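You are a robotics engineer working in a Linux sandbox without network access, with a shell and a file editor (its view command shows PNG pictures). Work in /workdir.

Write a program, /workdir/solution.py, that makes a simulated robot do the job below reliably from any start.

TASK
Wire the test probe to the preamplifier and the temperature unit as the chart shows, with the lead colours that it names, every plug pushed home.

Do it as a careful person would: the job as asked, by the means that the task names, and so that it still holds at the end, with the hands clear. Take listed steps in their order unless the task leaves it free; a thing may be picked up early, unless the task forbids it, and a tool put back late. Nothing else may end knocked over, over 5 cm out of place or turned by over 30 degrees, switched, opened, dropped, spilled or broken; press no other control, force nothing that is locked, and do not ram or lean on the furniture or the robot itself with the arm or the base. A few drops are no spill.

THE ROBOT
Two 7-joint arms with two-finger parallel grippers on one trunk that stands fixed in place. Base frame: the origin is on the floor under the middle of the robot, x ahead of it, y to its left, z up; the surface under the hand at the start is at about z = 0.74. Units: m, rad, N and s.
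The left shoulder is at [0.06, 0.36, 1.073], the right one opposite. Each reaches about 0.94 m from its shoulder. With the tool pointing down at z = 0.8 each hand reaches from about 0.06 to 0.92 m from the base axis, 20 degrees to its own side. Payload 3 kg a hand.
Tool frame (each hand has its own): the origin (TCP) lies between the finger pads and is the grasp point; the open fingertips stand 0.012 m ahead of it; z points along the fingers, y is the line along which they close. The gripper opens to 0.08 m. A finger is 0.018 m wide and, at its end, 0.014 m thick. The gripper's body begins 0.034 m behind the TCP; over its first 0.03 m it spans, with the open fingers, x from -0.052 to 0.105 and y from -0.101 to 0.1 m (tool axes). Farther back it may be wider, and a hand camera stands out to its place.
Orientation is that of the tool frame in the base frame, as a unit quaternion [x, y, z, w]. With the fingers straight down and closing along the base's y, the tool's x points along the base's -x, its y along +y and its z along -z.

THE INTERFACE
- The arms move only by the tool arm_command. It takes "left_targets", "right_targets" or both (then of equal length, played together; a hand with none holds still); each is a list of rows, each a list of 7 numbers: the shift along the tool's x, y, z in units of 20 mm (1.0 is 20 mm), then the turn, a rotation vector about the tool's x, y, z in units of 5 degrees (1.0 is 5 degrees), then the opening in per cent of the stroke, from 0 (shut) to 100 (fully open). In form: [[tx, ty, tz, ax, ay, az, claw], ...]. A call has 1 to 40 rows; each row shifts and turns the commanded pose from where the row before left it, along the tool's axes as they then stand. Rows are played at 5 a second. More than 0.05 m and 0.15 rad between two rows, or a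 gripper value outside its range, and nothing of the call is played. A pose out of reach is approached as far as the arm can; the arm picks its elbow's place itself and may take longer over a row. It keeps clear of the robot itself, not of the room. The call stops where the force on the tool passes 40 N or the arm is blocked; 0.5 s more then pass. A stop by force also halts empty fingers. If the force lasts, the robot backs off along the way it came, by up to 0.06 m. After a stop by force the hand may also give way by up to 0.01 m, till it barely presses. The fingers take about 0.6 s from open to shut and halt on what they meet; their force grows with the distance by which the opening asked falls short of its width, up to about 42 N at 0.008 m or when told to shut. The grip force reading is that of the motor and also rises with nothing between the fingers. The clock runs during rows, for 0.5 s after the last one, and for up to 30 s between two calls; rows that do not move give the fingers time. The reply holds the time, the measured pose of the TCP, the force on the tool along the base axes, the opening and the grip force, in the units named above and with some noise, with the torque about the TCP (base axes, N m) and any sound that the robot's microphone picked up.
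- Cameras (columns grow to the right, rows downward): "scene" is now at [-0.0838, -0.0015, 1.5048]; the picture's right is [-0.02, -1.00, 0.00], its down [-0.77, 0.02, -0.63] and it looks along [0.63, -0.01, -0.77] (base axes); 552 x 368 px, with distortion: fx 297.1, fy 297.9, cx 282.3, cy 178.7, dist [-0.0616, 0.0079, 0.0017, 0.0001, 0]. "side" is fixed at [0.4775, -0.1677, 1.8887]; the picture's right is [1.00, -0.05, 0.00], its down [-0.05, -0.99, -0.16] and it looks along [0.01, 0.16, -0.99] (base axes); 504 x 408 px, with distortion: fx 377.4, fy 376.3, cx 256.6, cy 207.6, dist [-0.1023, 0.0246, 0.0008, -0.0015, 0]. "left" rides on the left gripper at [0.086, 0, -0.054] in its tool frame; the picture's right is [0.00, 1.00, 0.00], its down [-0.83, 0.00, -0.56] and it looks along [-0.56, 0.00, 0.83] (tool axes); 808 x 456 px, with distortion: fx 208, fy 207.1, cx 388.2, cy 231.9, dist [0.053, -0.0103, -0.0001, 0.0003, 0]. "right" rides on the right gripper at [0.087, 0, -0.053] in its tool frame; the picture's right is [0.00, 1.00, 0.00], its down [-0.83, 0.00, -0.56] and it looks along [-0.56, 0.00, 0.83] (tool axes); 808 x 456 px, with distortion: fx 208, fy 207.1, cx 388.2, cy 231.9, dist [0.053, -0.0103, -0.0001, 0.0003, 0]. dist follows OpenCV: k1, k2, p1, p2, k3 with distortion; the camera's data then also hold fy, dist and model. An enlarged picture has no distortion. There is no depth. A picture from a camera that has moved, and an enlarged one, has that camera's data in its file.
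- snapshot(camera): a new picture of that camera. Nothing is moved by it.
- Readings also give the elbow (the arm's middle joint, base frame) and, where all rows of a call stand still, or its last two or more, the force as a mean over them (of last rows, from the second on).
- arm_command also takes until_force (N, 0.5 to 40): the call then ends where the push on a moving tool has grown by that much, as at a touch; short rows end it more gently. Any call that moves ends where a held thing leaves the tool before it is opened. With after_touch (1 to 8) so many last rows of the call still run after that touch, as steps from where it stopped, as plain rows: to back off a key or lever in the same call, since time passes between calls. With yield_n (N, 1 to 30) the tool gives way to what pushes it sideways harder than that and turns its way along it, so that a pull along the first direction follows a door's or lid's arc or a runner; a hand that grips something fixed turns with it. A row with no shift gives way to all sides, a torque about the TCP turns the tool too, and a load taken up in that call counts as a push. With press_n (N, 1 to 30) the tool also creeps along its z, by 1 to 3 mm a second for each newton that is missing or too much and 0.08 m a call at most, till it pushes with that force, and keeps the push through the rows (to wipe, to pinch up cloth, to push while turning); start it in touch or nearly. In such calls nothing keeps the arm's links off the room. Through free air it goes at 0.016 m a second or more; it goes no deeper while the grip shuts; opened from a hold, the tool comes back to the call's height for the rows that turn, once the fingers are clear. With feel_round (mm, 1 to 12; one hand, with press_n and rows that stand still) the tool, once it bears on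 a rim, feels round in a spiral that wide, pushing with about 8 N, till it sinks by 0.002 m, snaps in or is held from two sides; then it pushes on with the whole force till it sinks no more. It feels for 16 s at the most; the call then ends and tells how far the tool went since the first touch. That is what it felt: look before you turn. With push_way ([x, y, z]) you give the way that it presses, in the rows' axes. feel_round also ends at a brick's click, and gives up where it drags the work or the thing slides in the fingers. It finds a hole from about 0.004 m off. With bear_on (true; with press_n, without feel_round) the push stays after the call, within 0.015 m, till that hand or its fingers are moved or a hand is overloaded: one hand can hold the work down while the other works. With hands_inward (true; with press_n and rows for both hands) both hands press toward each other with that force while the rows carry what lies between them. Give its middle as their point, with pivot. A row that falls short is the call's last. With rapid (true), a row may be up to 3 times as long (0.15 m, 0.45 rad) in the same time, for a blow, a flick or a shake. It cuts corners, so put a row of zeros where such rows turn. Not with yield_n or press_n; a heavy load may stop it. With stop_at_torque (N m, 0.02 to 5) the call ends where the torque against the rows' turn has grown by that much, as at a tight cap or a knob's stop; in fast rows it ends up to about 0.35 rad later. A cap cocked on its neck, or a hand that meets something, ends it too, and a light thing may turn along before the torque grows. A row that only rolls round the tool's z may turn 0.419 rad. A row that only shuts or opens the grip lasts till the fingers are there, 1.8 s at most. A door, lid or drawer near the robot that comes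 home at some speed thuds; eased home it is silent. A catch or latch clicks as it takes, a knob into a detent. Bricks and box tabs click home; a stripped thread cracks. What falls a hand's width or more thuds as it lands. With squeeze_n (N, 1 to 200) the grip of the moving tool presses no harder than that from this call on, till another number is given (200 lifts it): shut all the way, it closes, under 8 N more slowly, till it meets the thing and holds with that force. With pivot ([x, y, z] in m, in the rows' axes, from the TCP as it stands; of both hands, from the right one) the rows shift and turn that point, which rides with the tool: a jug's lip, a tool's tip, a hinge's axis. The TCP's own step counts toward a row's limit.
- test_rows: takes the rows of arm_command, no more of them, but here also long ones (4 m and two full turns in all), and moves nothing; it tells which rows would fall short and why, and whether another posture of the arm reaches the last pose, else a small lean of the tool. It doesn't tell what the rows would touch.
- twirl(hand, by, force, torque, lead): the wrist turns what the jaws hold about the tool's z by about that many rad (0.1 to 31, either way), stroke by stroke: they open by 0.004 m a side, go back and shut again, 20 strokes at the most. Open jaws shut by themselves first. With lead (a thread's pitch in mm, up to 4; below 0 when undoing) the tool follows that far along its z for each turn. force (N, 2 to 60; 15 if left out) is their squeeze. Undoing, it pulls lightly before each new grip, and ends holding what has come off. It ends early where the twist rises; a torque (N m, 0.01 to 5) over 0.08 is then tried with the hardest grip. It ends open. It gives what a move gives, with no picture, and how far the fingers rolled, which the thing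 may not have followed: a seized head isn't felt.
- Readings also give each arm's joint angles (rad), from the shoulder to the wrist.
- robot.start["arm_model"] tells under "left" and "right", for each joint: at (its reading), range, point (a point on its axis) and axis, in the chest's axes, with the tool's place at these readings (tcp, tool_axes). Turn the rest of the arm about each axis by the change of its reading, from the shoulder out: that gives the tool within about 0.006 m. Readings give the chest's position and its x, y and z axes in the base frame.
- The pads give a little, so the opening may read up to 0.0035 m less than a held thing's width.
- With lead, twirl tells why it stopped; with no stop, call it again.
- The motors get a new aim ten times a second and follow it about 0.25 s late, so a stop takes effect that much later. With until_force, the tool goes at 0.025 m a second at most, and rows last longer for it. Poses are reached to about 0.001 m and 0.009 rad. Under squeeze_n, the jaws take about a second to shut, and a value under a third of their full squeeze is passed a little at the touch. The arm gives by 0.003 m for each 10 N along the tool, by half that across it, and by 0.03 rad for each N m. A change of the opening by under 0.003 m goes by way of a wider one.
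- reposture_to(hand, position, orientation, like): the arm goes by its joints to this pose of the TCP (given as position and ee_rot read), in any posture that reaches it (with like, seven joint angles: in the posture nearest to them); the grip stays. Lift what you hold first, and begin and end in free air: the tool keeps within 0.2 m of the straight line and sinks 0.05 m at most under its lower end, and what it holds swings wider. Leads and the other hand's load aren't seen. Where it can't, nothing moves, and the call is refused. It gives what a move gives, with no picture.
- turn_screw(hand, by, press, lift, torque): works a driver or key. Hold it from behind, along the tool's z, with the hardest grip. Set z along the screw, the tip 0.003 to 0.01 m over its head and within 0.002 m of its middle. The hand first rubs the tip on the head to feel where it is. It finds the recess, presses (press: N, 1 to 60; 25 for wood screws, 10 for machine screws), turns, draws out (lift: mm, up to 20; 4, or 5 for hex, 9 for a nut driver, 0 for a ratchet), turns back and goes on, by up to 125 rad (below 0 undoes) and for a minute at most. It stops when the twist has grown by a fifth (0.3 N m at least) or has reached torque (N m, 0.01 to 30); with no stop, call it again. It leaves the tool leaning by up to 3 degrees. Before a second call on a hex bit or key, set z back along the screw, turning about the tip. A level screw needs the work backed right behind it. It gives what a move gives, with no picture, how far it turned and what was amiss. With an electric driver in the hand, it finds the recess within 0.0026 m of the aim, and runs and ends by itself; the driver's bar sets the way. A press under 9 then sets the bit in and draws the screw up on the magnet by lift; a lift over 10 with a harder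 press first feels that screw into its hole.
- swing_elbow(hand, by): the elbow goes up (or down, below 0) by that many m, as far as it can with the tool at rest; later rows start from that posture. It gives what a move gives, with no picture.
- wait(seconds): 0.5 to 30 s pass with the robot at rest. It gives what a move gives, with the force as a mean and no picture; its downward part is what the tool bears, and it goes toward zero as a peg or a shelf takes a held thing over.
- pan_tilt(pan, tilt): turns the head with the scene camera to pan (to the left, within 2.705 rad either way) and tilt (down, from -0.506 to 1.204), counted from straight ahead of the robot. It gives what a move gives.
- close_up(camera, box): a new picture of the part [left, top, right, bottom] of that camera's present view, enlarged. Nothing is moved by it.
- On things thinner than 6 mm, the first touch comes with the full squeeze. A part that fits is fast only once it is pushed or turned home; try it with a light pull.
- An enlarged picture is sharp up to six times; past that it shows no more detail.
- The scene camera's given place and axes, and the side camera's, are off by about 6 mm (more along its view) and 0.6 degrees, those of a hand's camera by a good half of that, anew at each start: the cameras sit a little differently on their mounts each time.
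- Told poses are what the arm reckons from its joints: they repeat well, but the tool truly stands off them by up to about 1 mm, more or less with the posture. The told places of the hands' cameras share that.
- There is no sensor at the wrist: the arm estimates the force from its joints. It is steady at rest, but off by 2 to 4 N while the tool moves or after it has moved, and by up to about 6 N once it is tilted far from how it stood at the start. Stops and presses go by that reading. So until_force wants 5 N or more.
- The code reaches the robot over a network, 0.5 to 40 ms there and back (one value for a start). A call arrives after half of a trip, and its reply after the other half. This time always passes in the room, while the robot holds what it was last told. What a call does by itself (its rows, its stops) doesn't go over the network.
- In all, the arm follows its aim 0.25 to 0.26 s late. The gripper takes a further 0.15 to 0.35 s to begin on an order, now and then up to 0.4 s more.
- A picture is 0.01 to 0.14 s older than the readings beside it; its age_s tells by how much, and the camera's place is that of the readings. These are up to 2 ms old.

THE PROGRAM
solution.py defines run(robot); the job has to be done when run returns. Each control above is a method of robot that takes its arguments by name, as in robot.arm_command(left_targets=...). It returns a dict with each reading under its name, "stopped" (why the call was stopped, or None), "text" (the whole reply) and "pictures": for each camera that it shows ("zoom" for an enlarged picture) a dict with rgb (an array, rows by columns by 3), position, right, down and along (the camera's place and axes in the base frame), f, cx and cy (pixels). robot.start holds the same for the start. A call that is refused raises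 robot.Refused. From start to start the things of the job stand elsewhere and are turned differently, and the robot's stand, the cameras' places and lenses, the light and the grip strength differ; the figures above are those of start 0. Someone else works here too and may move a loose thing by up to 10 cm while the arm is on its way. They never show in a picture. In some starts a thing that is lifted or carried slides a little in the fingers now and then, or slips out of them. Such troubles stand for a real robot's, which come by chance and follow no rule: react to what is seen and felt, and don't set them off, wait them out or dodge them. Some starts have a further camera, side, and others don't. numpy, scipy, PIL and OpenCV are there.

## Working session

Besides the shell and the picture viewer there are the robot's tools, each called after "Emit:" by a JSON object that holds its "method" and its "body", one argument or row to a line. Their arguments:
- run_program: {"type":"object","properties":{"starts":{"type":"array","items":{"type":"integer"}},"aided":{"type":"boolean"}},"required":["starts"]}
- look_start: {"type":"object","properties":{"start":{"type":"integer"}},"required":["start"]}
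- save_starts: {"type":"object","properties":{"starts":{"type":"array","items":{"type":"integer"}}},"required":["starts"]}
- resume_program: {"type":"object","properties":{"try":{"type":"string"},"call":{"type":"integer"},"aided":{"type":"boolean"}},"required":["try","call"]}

Start 0 reads:
time: 0.0
left_position: [0.534, 0.1379, 1.0796]
left_ee_rot: [-0.001, 1.0, 0.0, 0.0]
left_wrist_force: [0.0, 0.0, 0.0]
left_ft_torque: [0.0, 0.0, 0.0]
left_gripper_width: 0.0799
left_grip_force: 0.1
left_joint angles: [0.353, -0.077, 0.084, 2.136, 0.007, 1.082, 0.435]
left_elbow: [0.112, 0.3339, 1.394]
right_position: [0.5662, -0.3695, 1.1084]
right_ee_rot: [-0.001, 1.0, 0.0, -0.001]
right_wrist_force: [0.0, 0.0, 0.0]
right_ft_torque: [0.0, 0.0, 0.0]
right_gripper_width: 0.0799
right_grip_force: 0.1
right_joint angles: [-0.019, -0.15, 0.0, 2.143, 0.0, 1.15, -0.019]
right_elbow: [0.0949, -0.3611, 1.398]
chest position: [-0.0001, 0.0, 1.0731]
chest axes: [[1.0, 0.0, 0.0], [0.0, 1.0, 0.0], [0.0, 0.0, 1.0]]
head pan, tilt: [-0.019, 0.883]
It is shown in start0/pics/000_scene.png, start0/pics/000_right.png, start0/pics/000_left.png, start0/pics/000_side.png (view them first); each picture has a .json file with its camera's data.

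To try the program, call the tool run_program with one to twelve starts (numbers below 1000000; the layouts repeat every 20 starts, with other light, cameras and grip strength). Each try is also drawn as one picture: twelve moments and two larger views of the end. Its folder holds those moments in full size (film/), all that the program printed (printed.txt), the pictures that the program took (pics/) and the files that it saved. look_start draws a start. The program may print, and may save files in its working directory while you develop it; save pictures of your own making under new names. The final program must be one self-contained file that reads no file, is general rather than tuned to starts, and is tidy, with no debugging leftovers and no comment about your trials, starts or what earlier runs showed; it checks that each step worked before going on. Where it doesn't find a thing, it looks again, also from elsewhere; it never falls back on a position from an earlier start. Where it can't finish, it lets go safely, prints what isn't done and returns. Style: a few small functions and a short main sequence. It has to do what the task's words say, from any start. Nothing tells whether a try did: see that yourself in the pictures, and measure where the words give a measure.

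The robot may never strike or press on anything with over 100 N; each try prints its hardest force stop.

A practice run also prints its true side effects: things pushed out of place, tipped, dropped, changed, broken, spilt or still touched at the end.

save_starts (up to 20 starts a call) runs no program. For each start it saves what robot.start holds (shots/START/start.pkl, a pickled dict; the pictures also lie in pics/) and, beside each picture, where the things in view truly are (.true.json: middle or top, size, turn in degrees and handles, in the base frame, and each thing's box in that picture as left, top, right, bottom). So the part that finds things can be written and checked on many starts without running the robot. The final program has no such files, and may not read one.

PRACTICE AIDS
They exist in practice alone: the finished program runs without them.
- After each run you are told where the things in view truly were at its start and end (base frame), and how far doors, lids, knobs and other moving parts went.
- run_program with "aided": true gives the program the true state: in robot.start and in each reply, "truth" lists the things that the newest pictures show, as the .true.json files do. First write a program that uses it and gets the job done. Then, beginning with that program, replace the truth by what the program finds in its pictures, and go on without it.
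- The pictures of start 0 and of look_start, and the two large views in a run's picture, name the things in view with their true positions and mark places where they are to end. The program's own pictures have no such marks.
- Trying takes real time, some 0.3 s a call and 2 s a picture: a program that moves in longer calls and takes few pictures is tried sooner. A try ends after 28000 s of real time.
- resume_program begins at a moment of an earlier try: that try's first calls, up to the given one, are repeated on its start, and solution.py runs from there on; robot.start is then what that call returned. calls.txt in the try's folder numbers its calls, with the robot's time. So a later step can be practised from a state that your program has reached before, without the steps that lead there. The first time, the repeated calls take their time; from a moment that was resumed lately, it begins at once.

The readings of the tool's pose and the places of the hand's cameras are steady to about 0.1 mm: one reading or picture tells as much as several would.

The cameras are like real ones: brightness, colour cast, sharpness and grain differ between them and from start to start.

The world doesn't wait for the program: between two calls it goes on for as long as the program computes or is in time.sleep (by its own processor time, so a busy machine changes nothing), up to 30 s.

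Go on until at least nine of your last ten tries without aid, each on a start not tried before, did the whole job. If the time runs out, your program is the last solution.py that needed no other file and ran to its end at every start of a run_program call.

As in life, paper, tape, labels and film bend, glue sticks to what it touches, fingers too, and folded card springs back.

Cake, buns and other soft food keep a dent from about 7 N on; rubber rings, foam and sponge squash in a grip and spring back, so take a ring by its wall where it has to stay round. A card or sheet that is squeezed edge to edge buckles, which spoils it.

```bash
cd /workdir; ls -laR . | head -50; nproc; free -g; python3 -c "import cv2, numpy, scipy; print(cv2.__version__, numpy.__version__, scipy.__version__)"; python3 --version; pip list 2>/dev/null
```

```text
.:
total 16
drwxr-xr-x  4 agent agent 4096 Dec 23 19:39 .
drwxr-xr-x 22 root  root  4096 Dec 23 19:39 ..
drwxr-xr-x  2 agent agent 4096 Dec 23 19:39 pics
drwxr-xr-x  3 agent agent 4096 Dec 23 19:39 start0

./pics:
total 8
drwxr-xr-x 2 agent agent 4096 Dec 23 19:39 .
drwxr-xr-x 4 agent agent 4096 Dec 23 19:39 ..

./start0:
total 12
drwxr-xr-x 3 agent agent 4096 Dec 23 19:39 .
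drwxr-xr-x 4 agent agent 4096 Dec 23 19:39 ..
drwxr-xr-x 2 agent agent 4096 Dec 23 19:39 pics

./start0/pics:
total 1532
drwxr-xr-x 2 agent agent   4096 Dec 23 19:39 .
drwxr-xr-x 3 agent agent   4096 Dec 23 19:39 ..
-rw-r--r-- 1 agent agent    271 Jan  1  1970 000_left.json
-rw-r--r-- 1 agent agent 497676 Jan  1  1970 000_left.png
-rw-r--r-- 1 agent agent    275 Jan  1  1970 000_right.json
-rw-r--r-- 1 agent agent 456006 Jan  1  1970 000_right.png
-rw-r--r-- 1 agent agent    279 Jan  1  1970 000_scene.json
-rw-r--r-- 1 agent agent 274809 Jan  1  1970 000_scene.png
-rw-r--r-- 1 agent agent    276 Jan  1  1970 000_side.json
-rw-r--r-- 1 agent agent 304520 Jan  1  1970 000_side.png
2
               total        used        free      shared  buff/cache   available
Mem:               3           0           3           0           0           3
Swap:              0           0           0
4.12.0 2.3.5 1.16.1
Python 3.13.15
```

View /workdir/start0/pics/000_scene.png

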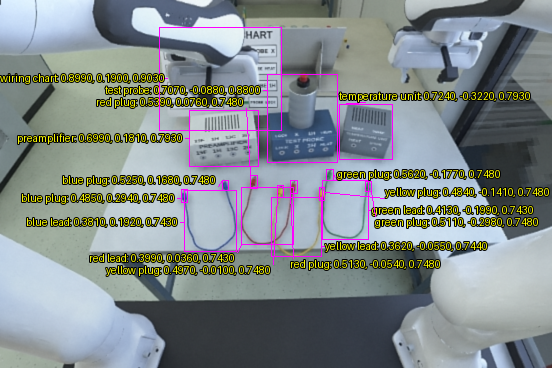

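View /workdir/start0/pics/000_right.png

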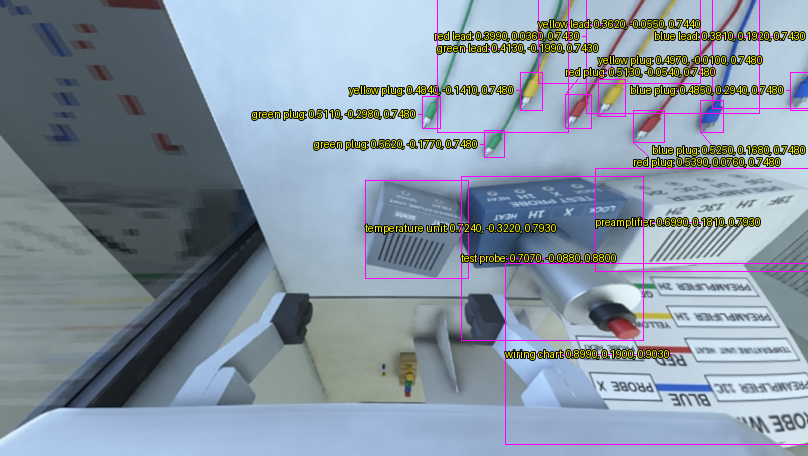

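View /workdir/start0/pics/000_left.png

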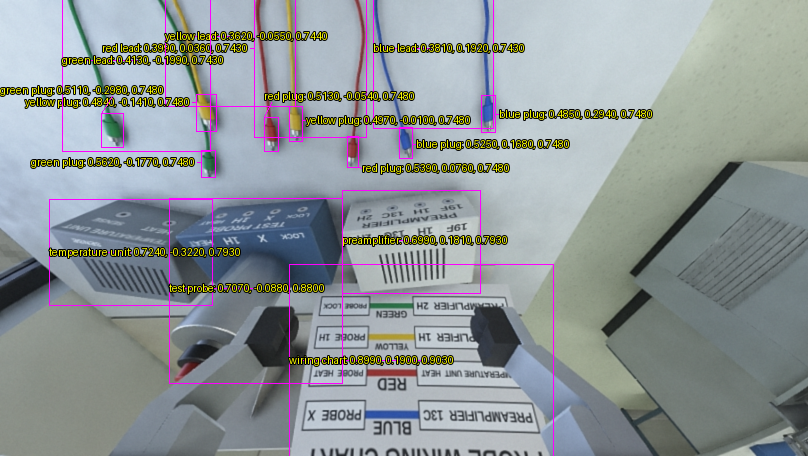

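View /workdir/start0/pics/000_side.png

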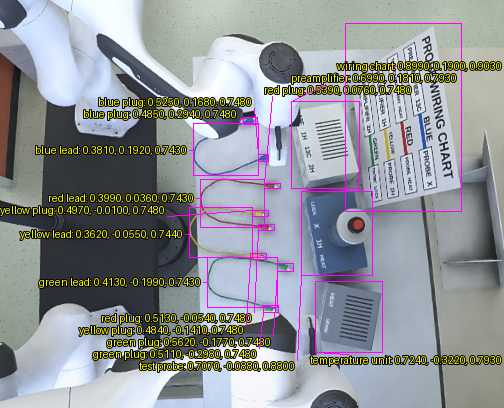

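Emit:
{"method": "save_starts", "body": {
  "starts": [0,1,2,3,4,5,6,7,8,9,10,11,12,13,14,15,16,17,18,19]
}}

```text
shots/0: start.pkl, pics/000_scene.true.json, pics/000_right.true.json, pics/000_left.true.json, pics/000_side.true.json
shots/1: start.pkl, pics/000_scene.true.json, pics/000_right.true.json, pics/000_left.true.json, pics/000_side.true.json
shots/2: start.pkl, pics/000_scene.true.json, pics/000_right.true.json, pics/000_left.true.json, pics/000_side.true.json
shots/3: start.pkl, pics/000_scene.true.json, pics/000_right.true.json, pics/000_left.true.json, pics/000_side.true.json
shots/4: start.pkl, pics/000_scene.true.json, pics/000_right.true.json, pics/000_left.true.json, pics/000_side.true.json
shots/5: start.pkl, pics/000_scene.true.json, pics/000_right.true.json, pics/000_left.true.json, pics/000_side.true.json
shots/6: start.pkl, pics/000_scene.true.json, pics/000_right.true.json, pics/000_left.true.json, pics/000_side.true.json
shots/7: start.pkl, pics/000_scene.true.json, pics/000_right.true.json, pics/000_left.true.json, pics/000_side.true.json
shots/8: start.pkl, pics/000_scene.true.json, pics/000_right.true.json, pics/000_left.true.json, pics/000_side.true.json
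shots/9: start.pkl, pics/000_scene.true.json, pics/000_right.true.json, pics/000_left.true.json, pics/000_side.true.json
shots/10: start.pkl, pics/000_scene.true.json, pics/000_right.true.json, pics/000_left.true.json, pics/000_side.true.json
shots/11: start.pkl, pics/000_scene.true.json, pics/000_right.true.json, pics/000_left.true.json, pics/000_side.true.json
shots/12: start.pkl, pics/000_scene.true.json, pics/000_right.true.json, pics/000_left.true.json, pics/000_side.true.json
shots/13: start.pkl, pics/000_scene.true.json, pics/000_right.true.json, pics/000_left.true.json, pics/000_side.true.json
shots/14: start.pkl, pics/000_scene.true.json, pics/000_right.true.json, pics/000_left.true.json, pics/000_side.true.json
shots/15: start.pkl, pics/000_scene.true.json, pics/000_right.true.json, pics/000_left.true.json, pics/000_side.true.json
shots/16: start.pkl, pics/000_scene.true.json, pics/000_right.true.json, pics/000_left.true.json, pics/000_side.true.json
shots/17: start.pkl, pics/000_scene.true.json, pics/000_right.true.json, pics/000_left.true.json, pics/000_side.true.json
shots/18: start.pkl, pics/000_scene.true.json, pics/000_right.true.json, pics/000_left.true.json, pics/000_side.true.json
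shots/19: start.pkl, pics/000_scene.true.json, pics/000_right.true.json, pics/000_left.true.json, pics/000_side.true.json
```

```bash
cd /workdir; cat start0/pics/*.json; ls -R shots | head -40; fc-list | head; python3 -c "import PIL; print(PIL.__version__)"; python3 -c "import torch" ; python3 -c "import matplotlib; print(matplotlib.__version__)"; python3 -c "import sklearn"; ls $(python3 -c "import numpy,os; print(os.path.dirname(os.path.dirname(numpy.__file__)))")
```

```text
{"position": [0.449, 0.1383, 1.1333], "right": [-0.0031, 1.0, 0.002], "down": [0.8275, 0.0015, 0.5615], "along": [0.5615, 0.0034, -0.8275], "f": 208.0, "cx": 388.2, "cy": 231.9, "fy": 207.1, "dist": [0.053, -0.0103, -0.0001, 0.0003, 0], "model": "radial", "age_s": 0.105}{"position": [0.4808, -0.3691, 1.1623], "right": [-0.0014, 1.0, 0.0023], "down": [0.8277, -0.0001, 0.5612], "along": [0.5612, 0.0027, -0.8277], "f": 208.0, "cx": 388.2, "cy": 231.9, "fy": 207.1, "dist": [0.053, -0.0103, -0.0001, 0.0003, 0], "model": "radial", "age_s": 0.088}{"position": [-0.0838, -0.0015, 1.5048], "right": [-0.0199, -0.9998, 0.0], "down": [-0.7725, 0.0154, -0.6349], "along": [0.6347, -0.0126, -0.7726], "f": 297.1, "cx": 282.3, "cy": 178.7, "fy": 297.9, "dist": [-0.0616, 0.0079, 0.0017, 0.0001, 0], "model": "radial", "age_s": 0.081}{"position": [0.4775, -0.1677, 1.8887], "right": [0.9986, -0.052, 0.0], "down": [-0.0514, -0.9864, -0.1562], "along": [0.0081, 0.156, -0.9877], "f": 377.4, "cx": 256.6, "cy": 207.6, "fy": 376.3, "dist": [-0.1023, 0.0246, 0.0008, -0.0015, 0], "model": "radial", "age_s": 0.094}shots:
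0
1
10
11
12
13
14
15
16
17
18
19
2
3
4
5
6
7
8
9

shots/0:
pics
start.pkl

shots/0/pics:
000_left.json
000_left.png
000_left.true.json
000_right.json
000_right.png
000_right.true.json
000_scene.json
000_scene.png
000_scene.true.json
000_side.json
000_side.png
000_side.true.json

12.3.0
OpenGL
PIL
__pycache__
absl
absl_py-2.2.2.dist-info
etils
etils-1.12.0.dist-info
fsspec
fsspec-2024.12.0.dist-info
glfw
glfw-2.10.0.dist-info
importlib_resources
importlib_resources-6.4.4.dist-info
mujoco
mujoco-3.10.0.dist-info
mujoco.libs
numpy
numpy-2.3.5.dist-info
numpy.libs
pillow-12.3.0.dist-info
pillow.libs
pyopengl-3.1.10.dist-info
scipy
scipy-1.16.1.dist-info
scipy.libs
typing_extensions-4.15.0.dist-info
typing_extensions.py
zipp
zipp-3.21.0.dist-infobash: fc-list: command not found
Traceback (most recent call last):
  File "<string>", line 1, in <module>
    import torch
ModuleNotFoundError: No module named 'torch'
Traceback (most recent call last):
  File "<string>", line 1, in <module>
    import matplotlib; print(matplotlib.__version__)
    ^^^^^^^^^^^^^^^^^
ModuleNotFoundError: No module named 'matplotlib'
Traceback (most recent call last):
  File "<string>", line 1, in <module>
    import sklearn
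ModuleNotFoundError: No module named 'sklearn'
```

```bash
cd /workdir; cat shots/0/pics/000_scene.true.json; echo; python3 -c "
import pickle
s=pickle.load(open('shots/0/start.pkl','rb'))
for k,v in s.items():
    if k=='pictures':
        for c,p in v.items(): print(c,{a:(b if a!='rgb' else b.shape) for a,b in p.items()})
    else: print(k,repr(v))
"
```

```text
{"time_s": 0.0, "things": [{"name": "blue lead", "centre": [0.381, 0.192, 0.743], "corners": [[0.306, 0.218, 0.742], [0.34, 0.128, 0.742], [0.503, 0.162, 0.748], [0.464, 0.287, 0.748]], "top_z": 0.748, "box": [184, 190, 236, 251]}, {"name": "blue plug", "centre": [0.485, 0.294, 0.748], "size": [0.016, 0.016, 0.05], "yaw": -73.0, "tilt": 90, "foot_top_z": [0.74, 0.756], "box": [181, 189, 187, 202]}, {"name": "blue plug", "centre": [0.525, 0.168, 0.748], "size": [0.016, 0.016, 0.05], "yaw": -73.0, "tilt": 90, "foot_top_z": [0.74, 0.756], "box": [222, 180, 228, 190]}, {"name": "red lead", "centre": [0.399, 0.036, 0.743], "corners": [[0.326, 0.008, 0.742], [0.491, -0.049, 0.748], [0.516, 0.08, 0.748], [0.339, 0.085, 0.742]], "top_z": 0.748, "box": [241, 187, 293, 244]}, {"name": "red plug", "centre": [0.539, 0.076, 0.748], "size": [0.016, 0.016, 0.05], "yaw": -101.0, "tilt": 90, "foot_top_z": [0.74, 0.756], "box": [250, 175, 257, 188]}, {"name": "red plug", "centre": [0.513, -0.054, 0.748], "size": [0.016, 0.016, 0.05], "yaw": -102.0, "tilt": 90, "foot_top_z": [0.74, 0.756], "box": [290, 180, 297, 193]}, {"name": "yellow lead", "centre": [0.362, -0.055, 0.744], "corners": [[0.301, -0.094, 0.742], [0.462, -0.138, 0.748], [0.474, -0.006, 0.748], [0.306, -0.002, 0.746]], "top_z": 0.748, "box": [271, 197, 321, 256]}, {"name": "yellow plug", "centre": [0.497, -0.01, 0.748], "size": [0.016, 0.016, 0.05], "yaw": -100.0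, "tilt": 90, "foot_top_z": [0.739, 0.757], "box": [277, 185, 283, 197]}, {"name": "yellow plug", "centre": [0.484, -0.141, 0.748], "size": [0.016, 0.016, 0.05], "yaw": -99.0, "tilt": 90, "foot_top_z": [0.74, 0.756], "box": [319, 187, 324, 200]}, {"name": "green lead", "centre": [0.413, -0.199, 0.743], "corners": [[0.332, -0.223, 0.742], [0.49, -0.289, 0.748], [0.541, -0.168, 0.748], [0.355, -0.145, 0.742]], "top_z": 0.748, "box": [322, 180, 368, 239]}, {"name": "green plug", "centre": [0.562, -0.177, 0.748], "size": [0.016, 0.016, 0.05], "yaw": -113.0, "tilt": 90, "foot_top_z": [0.74, 0.756], "box": [326, 169, 333, 180]}, {"name": "green plug", "centre": [0.511, -0.298, 0.748], "size": [0.016, 0.016, 0.05], "yaw": -113.0, "tilt": 90, "foot_top_z": [0.74, 0.756], "box": [365, 181, 371, 191]}, {"name": "preamplifier", "centre": [0.699, 0.181, 0.793], "size": [0.22, 0.15, 0.107], "yaw": -82.0, "tilt": 0, "foot_top_z": [0.74, 0.847], "box": [189, 110, 258, 166]}, {"name": "temperature unit", "centre": [0.724, -0.322, 0.793], "size": [0.16, 0.15, 0.107], "yaw": -105.0, "tilt": 0, "foot_top_z": [0.74, 0.847], "box": [339, 104, 392, 159]}, {"name": "test probe", "centre": [0.707, -0.088, 0.88], "size": [0.22, 0.14, 0.28], "yaw": -85.0, "tilt": 0, "foot_top_z": [0.74, 1.02], "box": [267, 74, 337, 162]}, {"name": "wiring chart", "centre": [0.899, 0.19, 0.903], "size": [0.42, 0.183, 0.325], "yaw": -90.0, "tilt": 0, "foot_top_z": [0.74, 1.065], "box": [159, 27, 281, 130]}]}
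stopped None
text 'time: 0.0\nleft_position: [0.534, 0.1379, 1.0796]\nleft_ee_rot: [-0.001, 1.0, 0.0, 0.0]\nleft_wrist_force: [0.0, 0.0, 0.0]\nleft_ft_torque: [0.0, 0.0, 0.0]\nleft_gripper_width: 0.0799\nleft_grip_force: 0.1\nleft_joint angles: [0.353, -0.077, 0.084, 2.136, 0.007, 1.082, 0.435]\nleft_elbow: [0.112, 0.3339, 1.394]\nright_position: [0.5662, -0.3695, 1.1084]\nright_ee_rot: [-0.001, 1.0, 0.0, -0.001]\nright_wrist_force: [0.0, 0.0, 0.0]\nright_ft_torque: [0.0, 0.0, 0.0]\nright_gripper_width: 0.0799\nright_grip_force: 0.1\nright_joint angles: [-0.019, -0.15, 0.0, 2.143, 0.0, 1.15, -0.019]\nright_elbow: [0.0949, -0.3611, 1.398]\nchest position: [-0.0001, 0.0, 1.0731]\nchest axes: [[1.0, 0.0, 0.0], [0.0, 1.0, 0.0], [0.0, 0.0, 1.0]]\nhead pan, tilt: [-0.019, 0.883]'
time 0.0
left_position [0.534, 0.1379, 1.0796]
left_ee_rot [-0.001, 1.0, 0.0, 0.0]
left_wrist_force [0.0, 0.0, 0.0]
left_ft_torque [0.0, 0.0, 0.0]
left_gripper_width 0.0799
left_grip_force 0.1
left_joint angles [0.353, -0.077, 0.084, 2.136, 0.007, 1.082, 0.435]
left_elbow [0.112, 0.3339, 1.394]
right_position [0.5662, -0.3695, 1.1084]
right_ee_rot [-0.001, 1.0, 0.0, -0.001]
right_wrist_force [0.0, 0.0, 0.0]
right_ft_torque [0.0, 0.0, 0.0]
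right_gripper_width 0.0799
right_grip_force 0.1
right_joint angles [-0.019, -0.15, 0.0, 2.143, 0.0, 1.15, -0.019]
right_elbow [0.0949, -0.3611, 1.398]
chest position [-0.0001, 0.0, 1.0731]
chest axes [[1.0, 0.0, 0.0], [0.0, 1.0, 0.0], [0.0, 0.0, 1.0]]
head pan, tilt [-0.019, 0.883]
scene {'position': array([-8.3800e-02, -1.5000e-03,  1.5048e+00]), 'right': array([-0.0199, -0.9998,  0.    ]), 'down': array([-0.7725,  0.0154, -0.6349]), 'along': array([ 0.6347, -0.0126, -0.7726]), 'f': 297.1, 'cx': 282.3, 'cy': 178.7, 'fy': 297.9, 'dist': array([-0.0616,  0.0079,  0.0017,  0.0001,  0.    ]), 'model': 'radial', 'age_s': 0.081, 'rgb': (368, 552, 3)}
right {'position': array([ 0.4808, -0.3691,  1.1623]), 'right': array([-0.0014,  1.    ,  0.0023]), 'down': array([ 8.277e-01, -1.000e-04,  5.612e-01]), 'along': array([ 0.5612,  0.0027, -0.8277]), 'f': 208.0, 'cx': 388.2, 'cy': 231.9, 'fy': 207.1, 'dist': array([ 0.053 , -0.0103, -0.0001,  0.0003,  0.    ]), 'model': 'radial', 'age_s': 0.088, 'rgb': (456, 808, 3)}
left {'position': array([0.449 , 0.1383, 1.1333]), 'right': array([-0.0031,  1.    ,  0.002 ]), 'down': array([0.8275, 0.0015, 0.5615]), 'along': array([ 0.5615,  0.0034, -0.8275]), 'f': 208.0, 'cx': 388.2, 'cy': 231.9, 'fy': 207.1, 'dist': array([ 0.053 , -0.0103, -0.0001,  0.0003,  0.    ]), 'model': 'radial', 'age_s': 0.105, 'rgb': (456, 808, 3)}
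side {'position': array([ 0.4775, -0.1677,  1.8887]), 'right': array([ 0.9986, -0.052 ,  0.    ]), 'down': array([-0.0514, -0.9864, -0.1562]), 'along': array([ 0.0081,  0.156 , -0.9877]), 'f': 377.4, 'cx': 256.6, 'cy': 207.6, 'fy': 376.3, 'dist': array([-0.1023,  0.0246,  0.0008, -0.0015,  0.    ]), 'model': 'radial', 'age_s': 0.094, 'rgb': (408, 504, 3)}
arm_model {'left': {'at': [0.35168, -0.07697, 0.0843, 2.13698, 0.00768, 1.08193, 0.43441], 'range': [[-2.86234, 2.86234], [-1.72788, 1.72788], [-2.86234, 2.86234], [0.10472, 3.03687], [-2.86234, 2.86234], [-0.57596, 3.12414], [-3.64774, 2.07694]], 'point': [[0.06, 0.36, 0.0], [0.06, 0.36, 0.0], [0.0372, 0.3684, 0.3151], [0.1118, 0.3336, 0.3214], [0.4545, 0.1748, 0.2136], [0.4545, 0.1748, 0.2136], [0.5343, 0.138, 0.1066]], 'axis': [[0.0, 0.0, -1.0], [0.3445, 0.9388, 0.0], [0.0721, -0.0265, -0.997], [0.422, 0.9066, 0.0065], [-0.8014, 0.3697, 0.4702], [0.4188, 0.9081, -0.0003], [0.0008, 0.0, 1.0]], 'slides': [False, False, False, False, False, False, False], 'tcp': [0.5342, 0.138, 0.0066], 'tool_axes': [[-1.0, -0.0024, 0.0008], [-0.0024, 1.0, 0.0], [-0.0008, 0.0, -1.0]]}, 'right': {'at': [-0.01885, -0.14957, 0.0, 2.14274, 0.00017, 1.14947, -0.0199], 'range': [[-2.86234, 2.86234], [-1.72788, 1.72788], [-2.86234, 2.86234], [0.10472, 3.03687], [-2.86234, 2.86234], [-0.57596, 3.12414], [-3.64774, 2.07694]], 'point': [[0.06, -0.36, 0.0], [0.06, -0.36, 0.0], [0.0129, -0.3591, 0.3125], [0.0945, -0.3606, 0.3248], [0.4785, -0.3679, 0.2426], [0.4785, -0.3679, 0.2426], [0.5664, -0.3695, 0.1355]], 'axis': [[0.0, 0.0, 1.0], [0.0188, 0.9998, 0.0], [-0.1489, 0.0028, 0.9888], [0.0188, 0.9998, 0.0], [0.9119, -0.0172, -0.41], [0.0189, 0.9998, 0.0001], [-0.0011, 0.0001, -1.0]], 'slides': [False, False, False, False, False, False, False], 'tcp':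 [0.5663, -0.3695, 0.0355], 'tool_axes': [[-1.0, -0.001, 0.0011], [-0.001, 1.0, 0.0001], [-0.0011, 0.0001, -1.0]]}}
```

```bash
cd /workdir; mkdir -p v; python3 -c "
import cv2,numpy as np
for g in range(4):
    ims=[]
    for i in range(g*6,min(20,g*6+6)):
        im=cv2.imread(f'shots/{i}/pics/000_scene.png'); print(i,im.shape)
        im=cv2.resize(im,(828,552),interpolation=cv2.INTER_CUBIC)
        cv2.putText(im,str(i),(10,40),0,1.2,(0,0,255),2)
        ims.append(im)
    while len(ims)<6: ims.append(np.zeros_like(ims[0]))
    cv2.imwrite(f'v/scenes{g}.png',np.vstack([np.hstack(ims[j:j+2]) for j in (0,2,4)]))
"
```

```text
0 (368, 552, 3)
1 (368, 552, 3)
2 (368, 552, 3)
3 (368, 552, 3)
4 (368, 552, 3)
5 (368, 552, 3)
6 (368, 552, 3)
7 (368, 552, 3)
8 (368, 552, 3)
9 (368, 552, 3)
10 (368, 552, 3)
11 (368, 552, 3)
12 (368, 552, 3)
13 (368, 552, 3)
14 (368, 552, 3)
15 (368, 552, 3)
16 (368, 552, 3)
17 (368, 552, 3)
18 (368, 552, 3)
19 (368, 552, 3)
```

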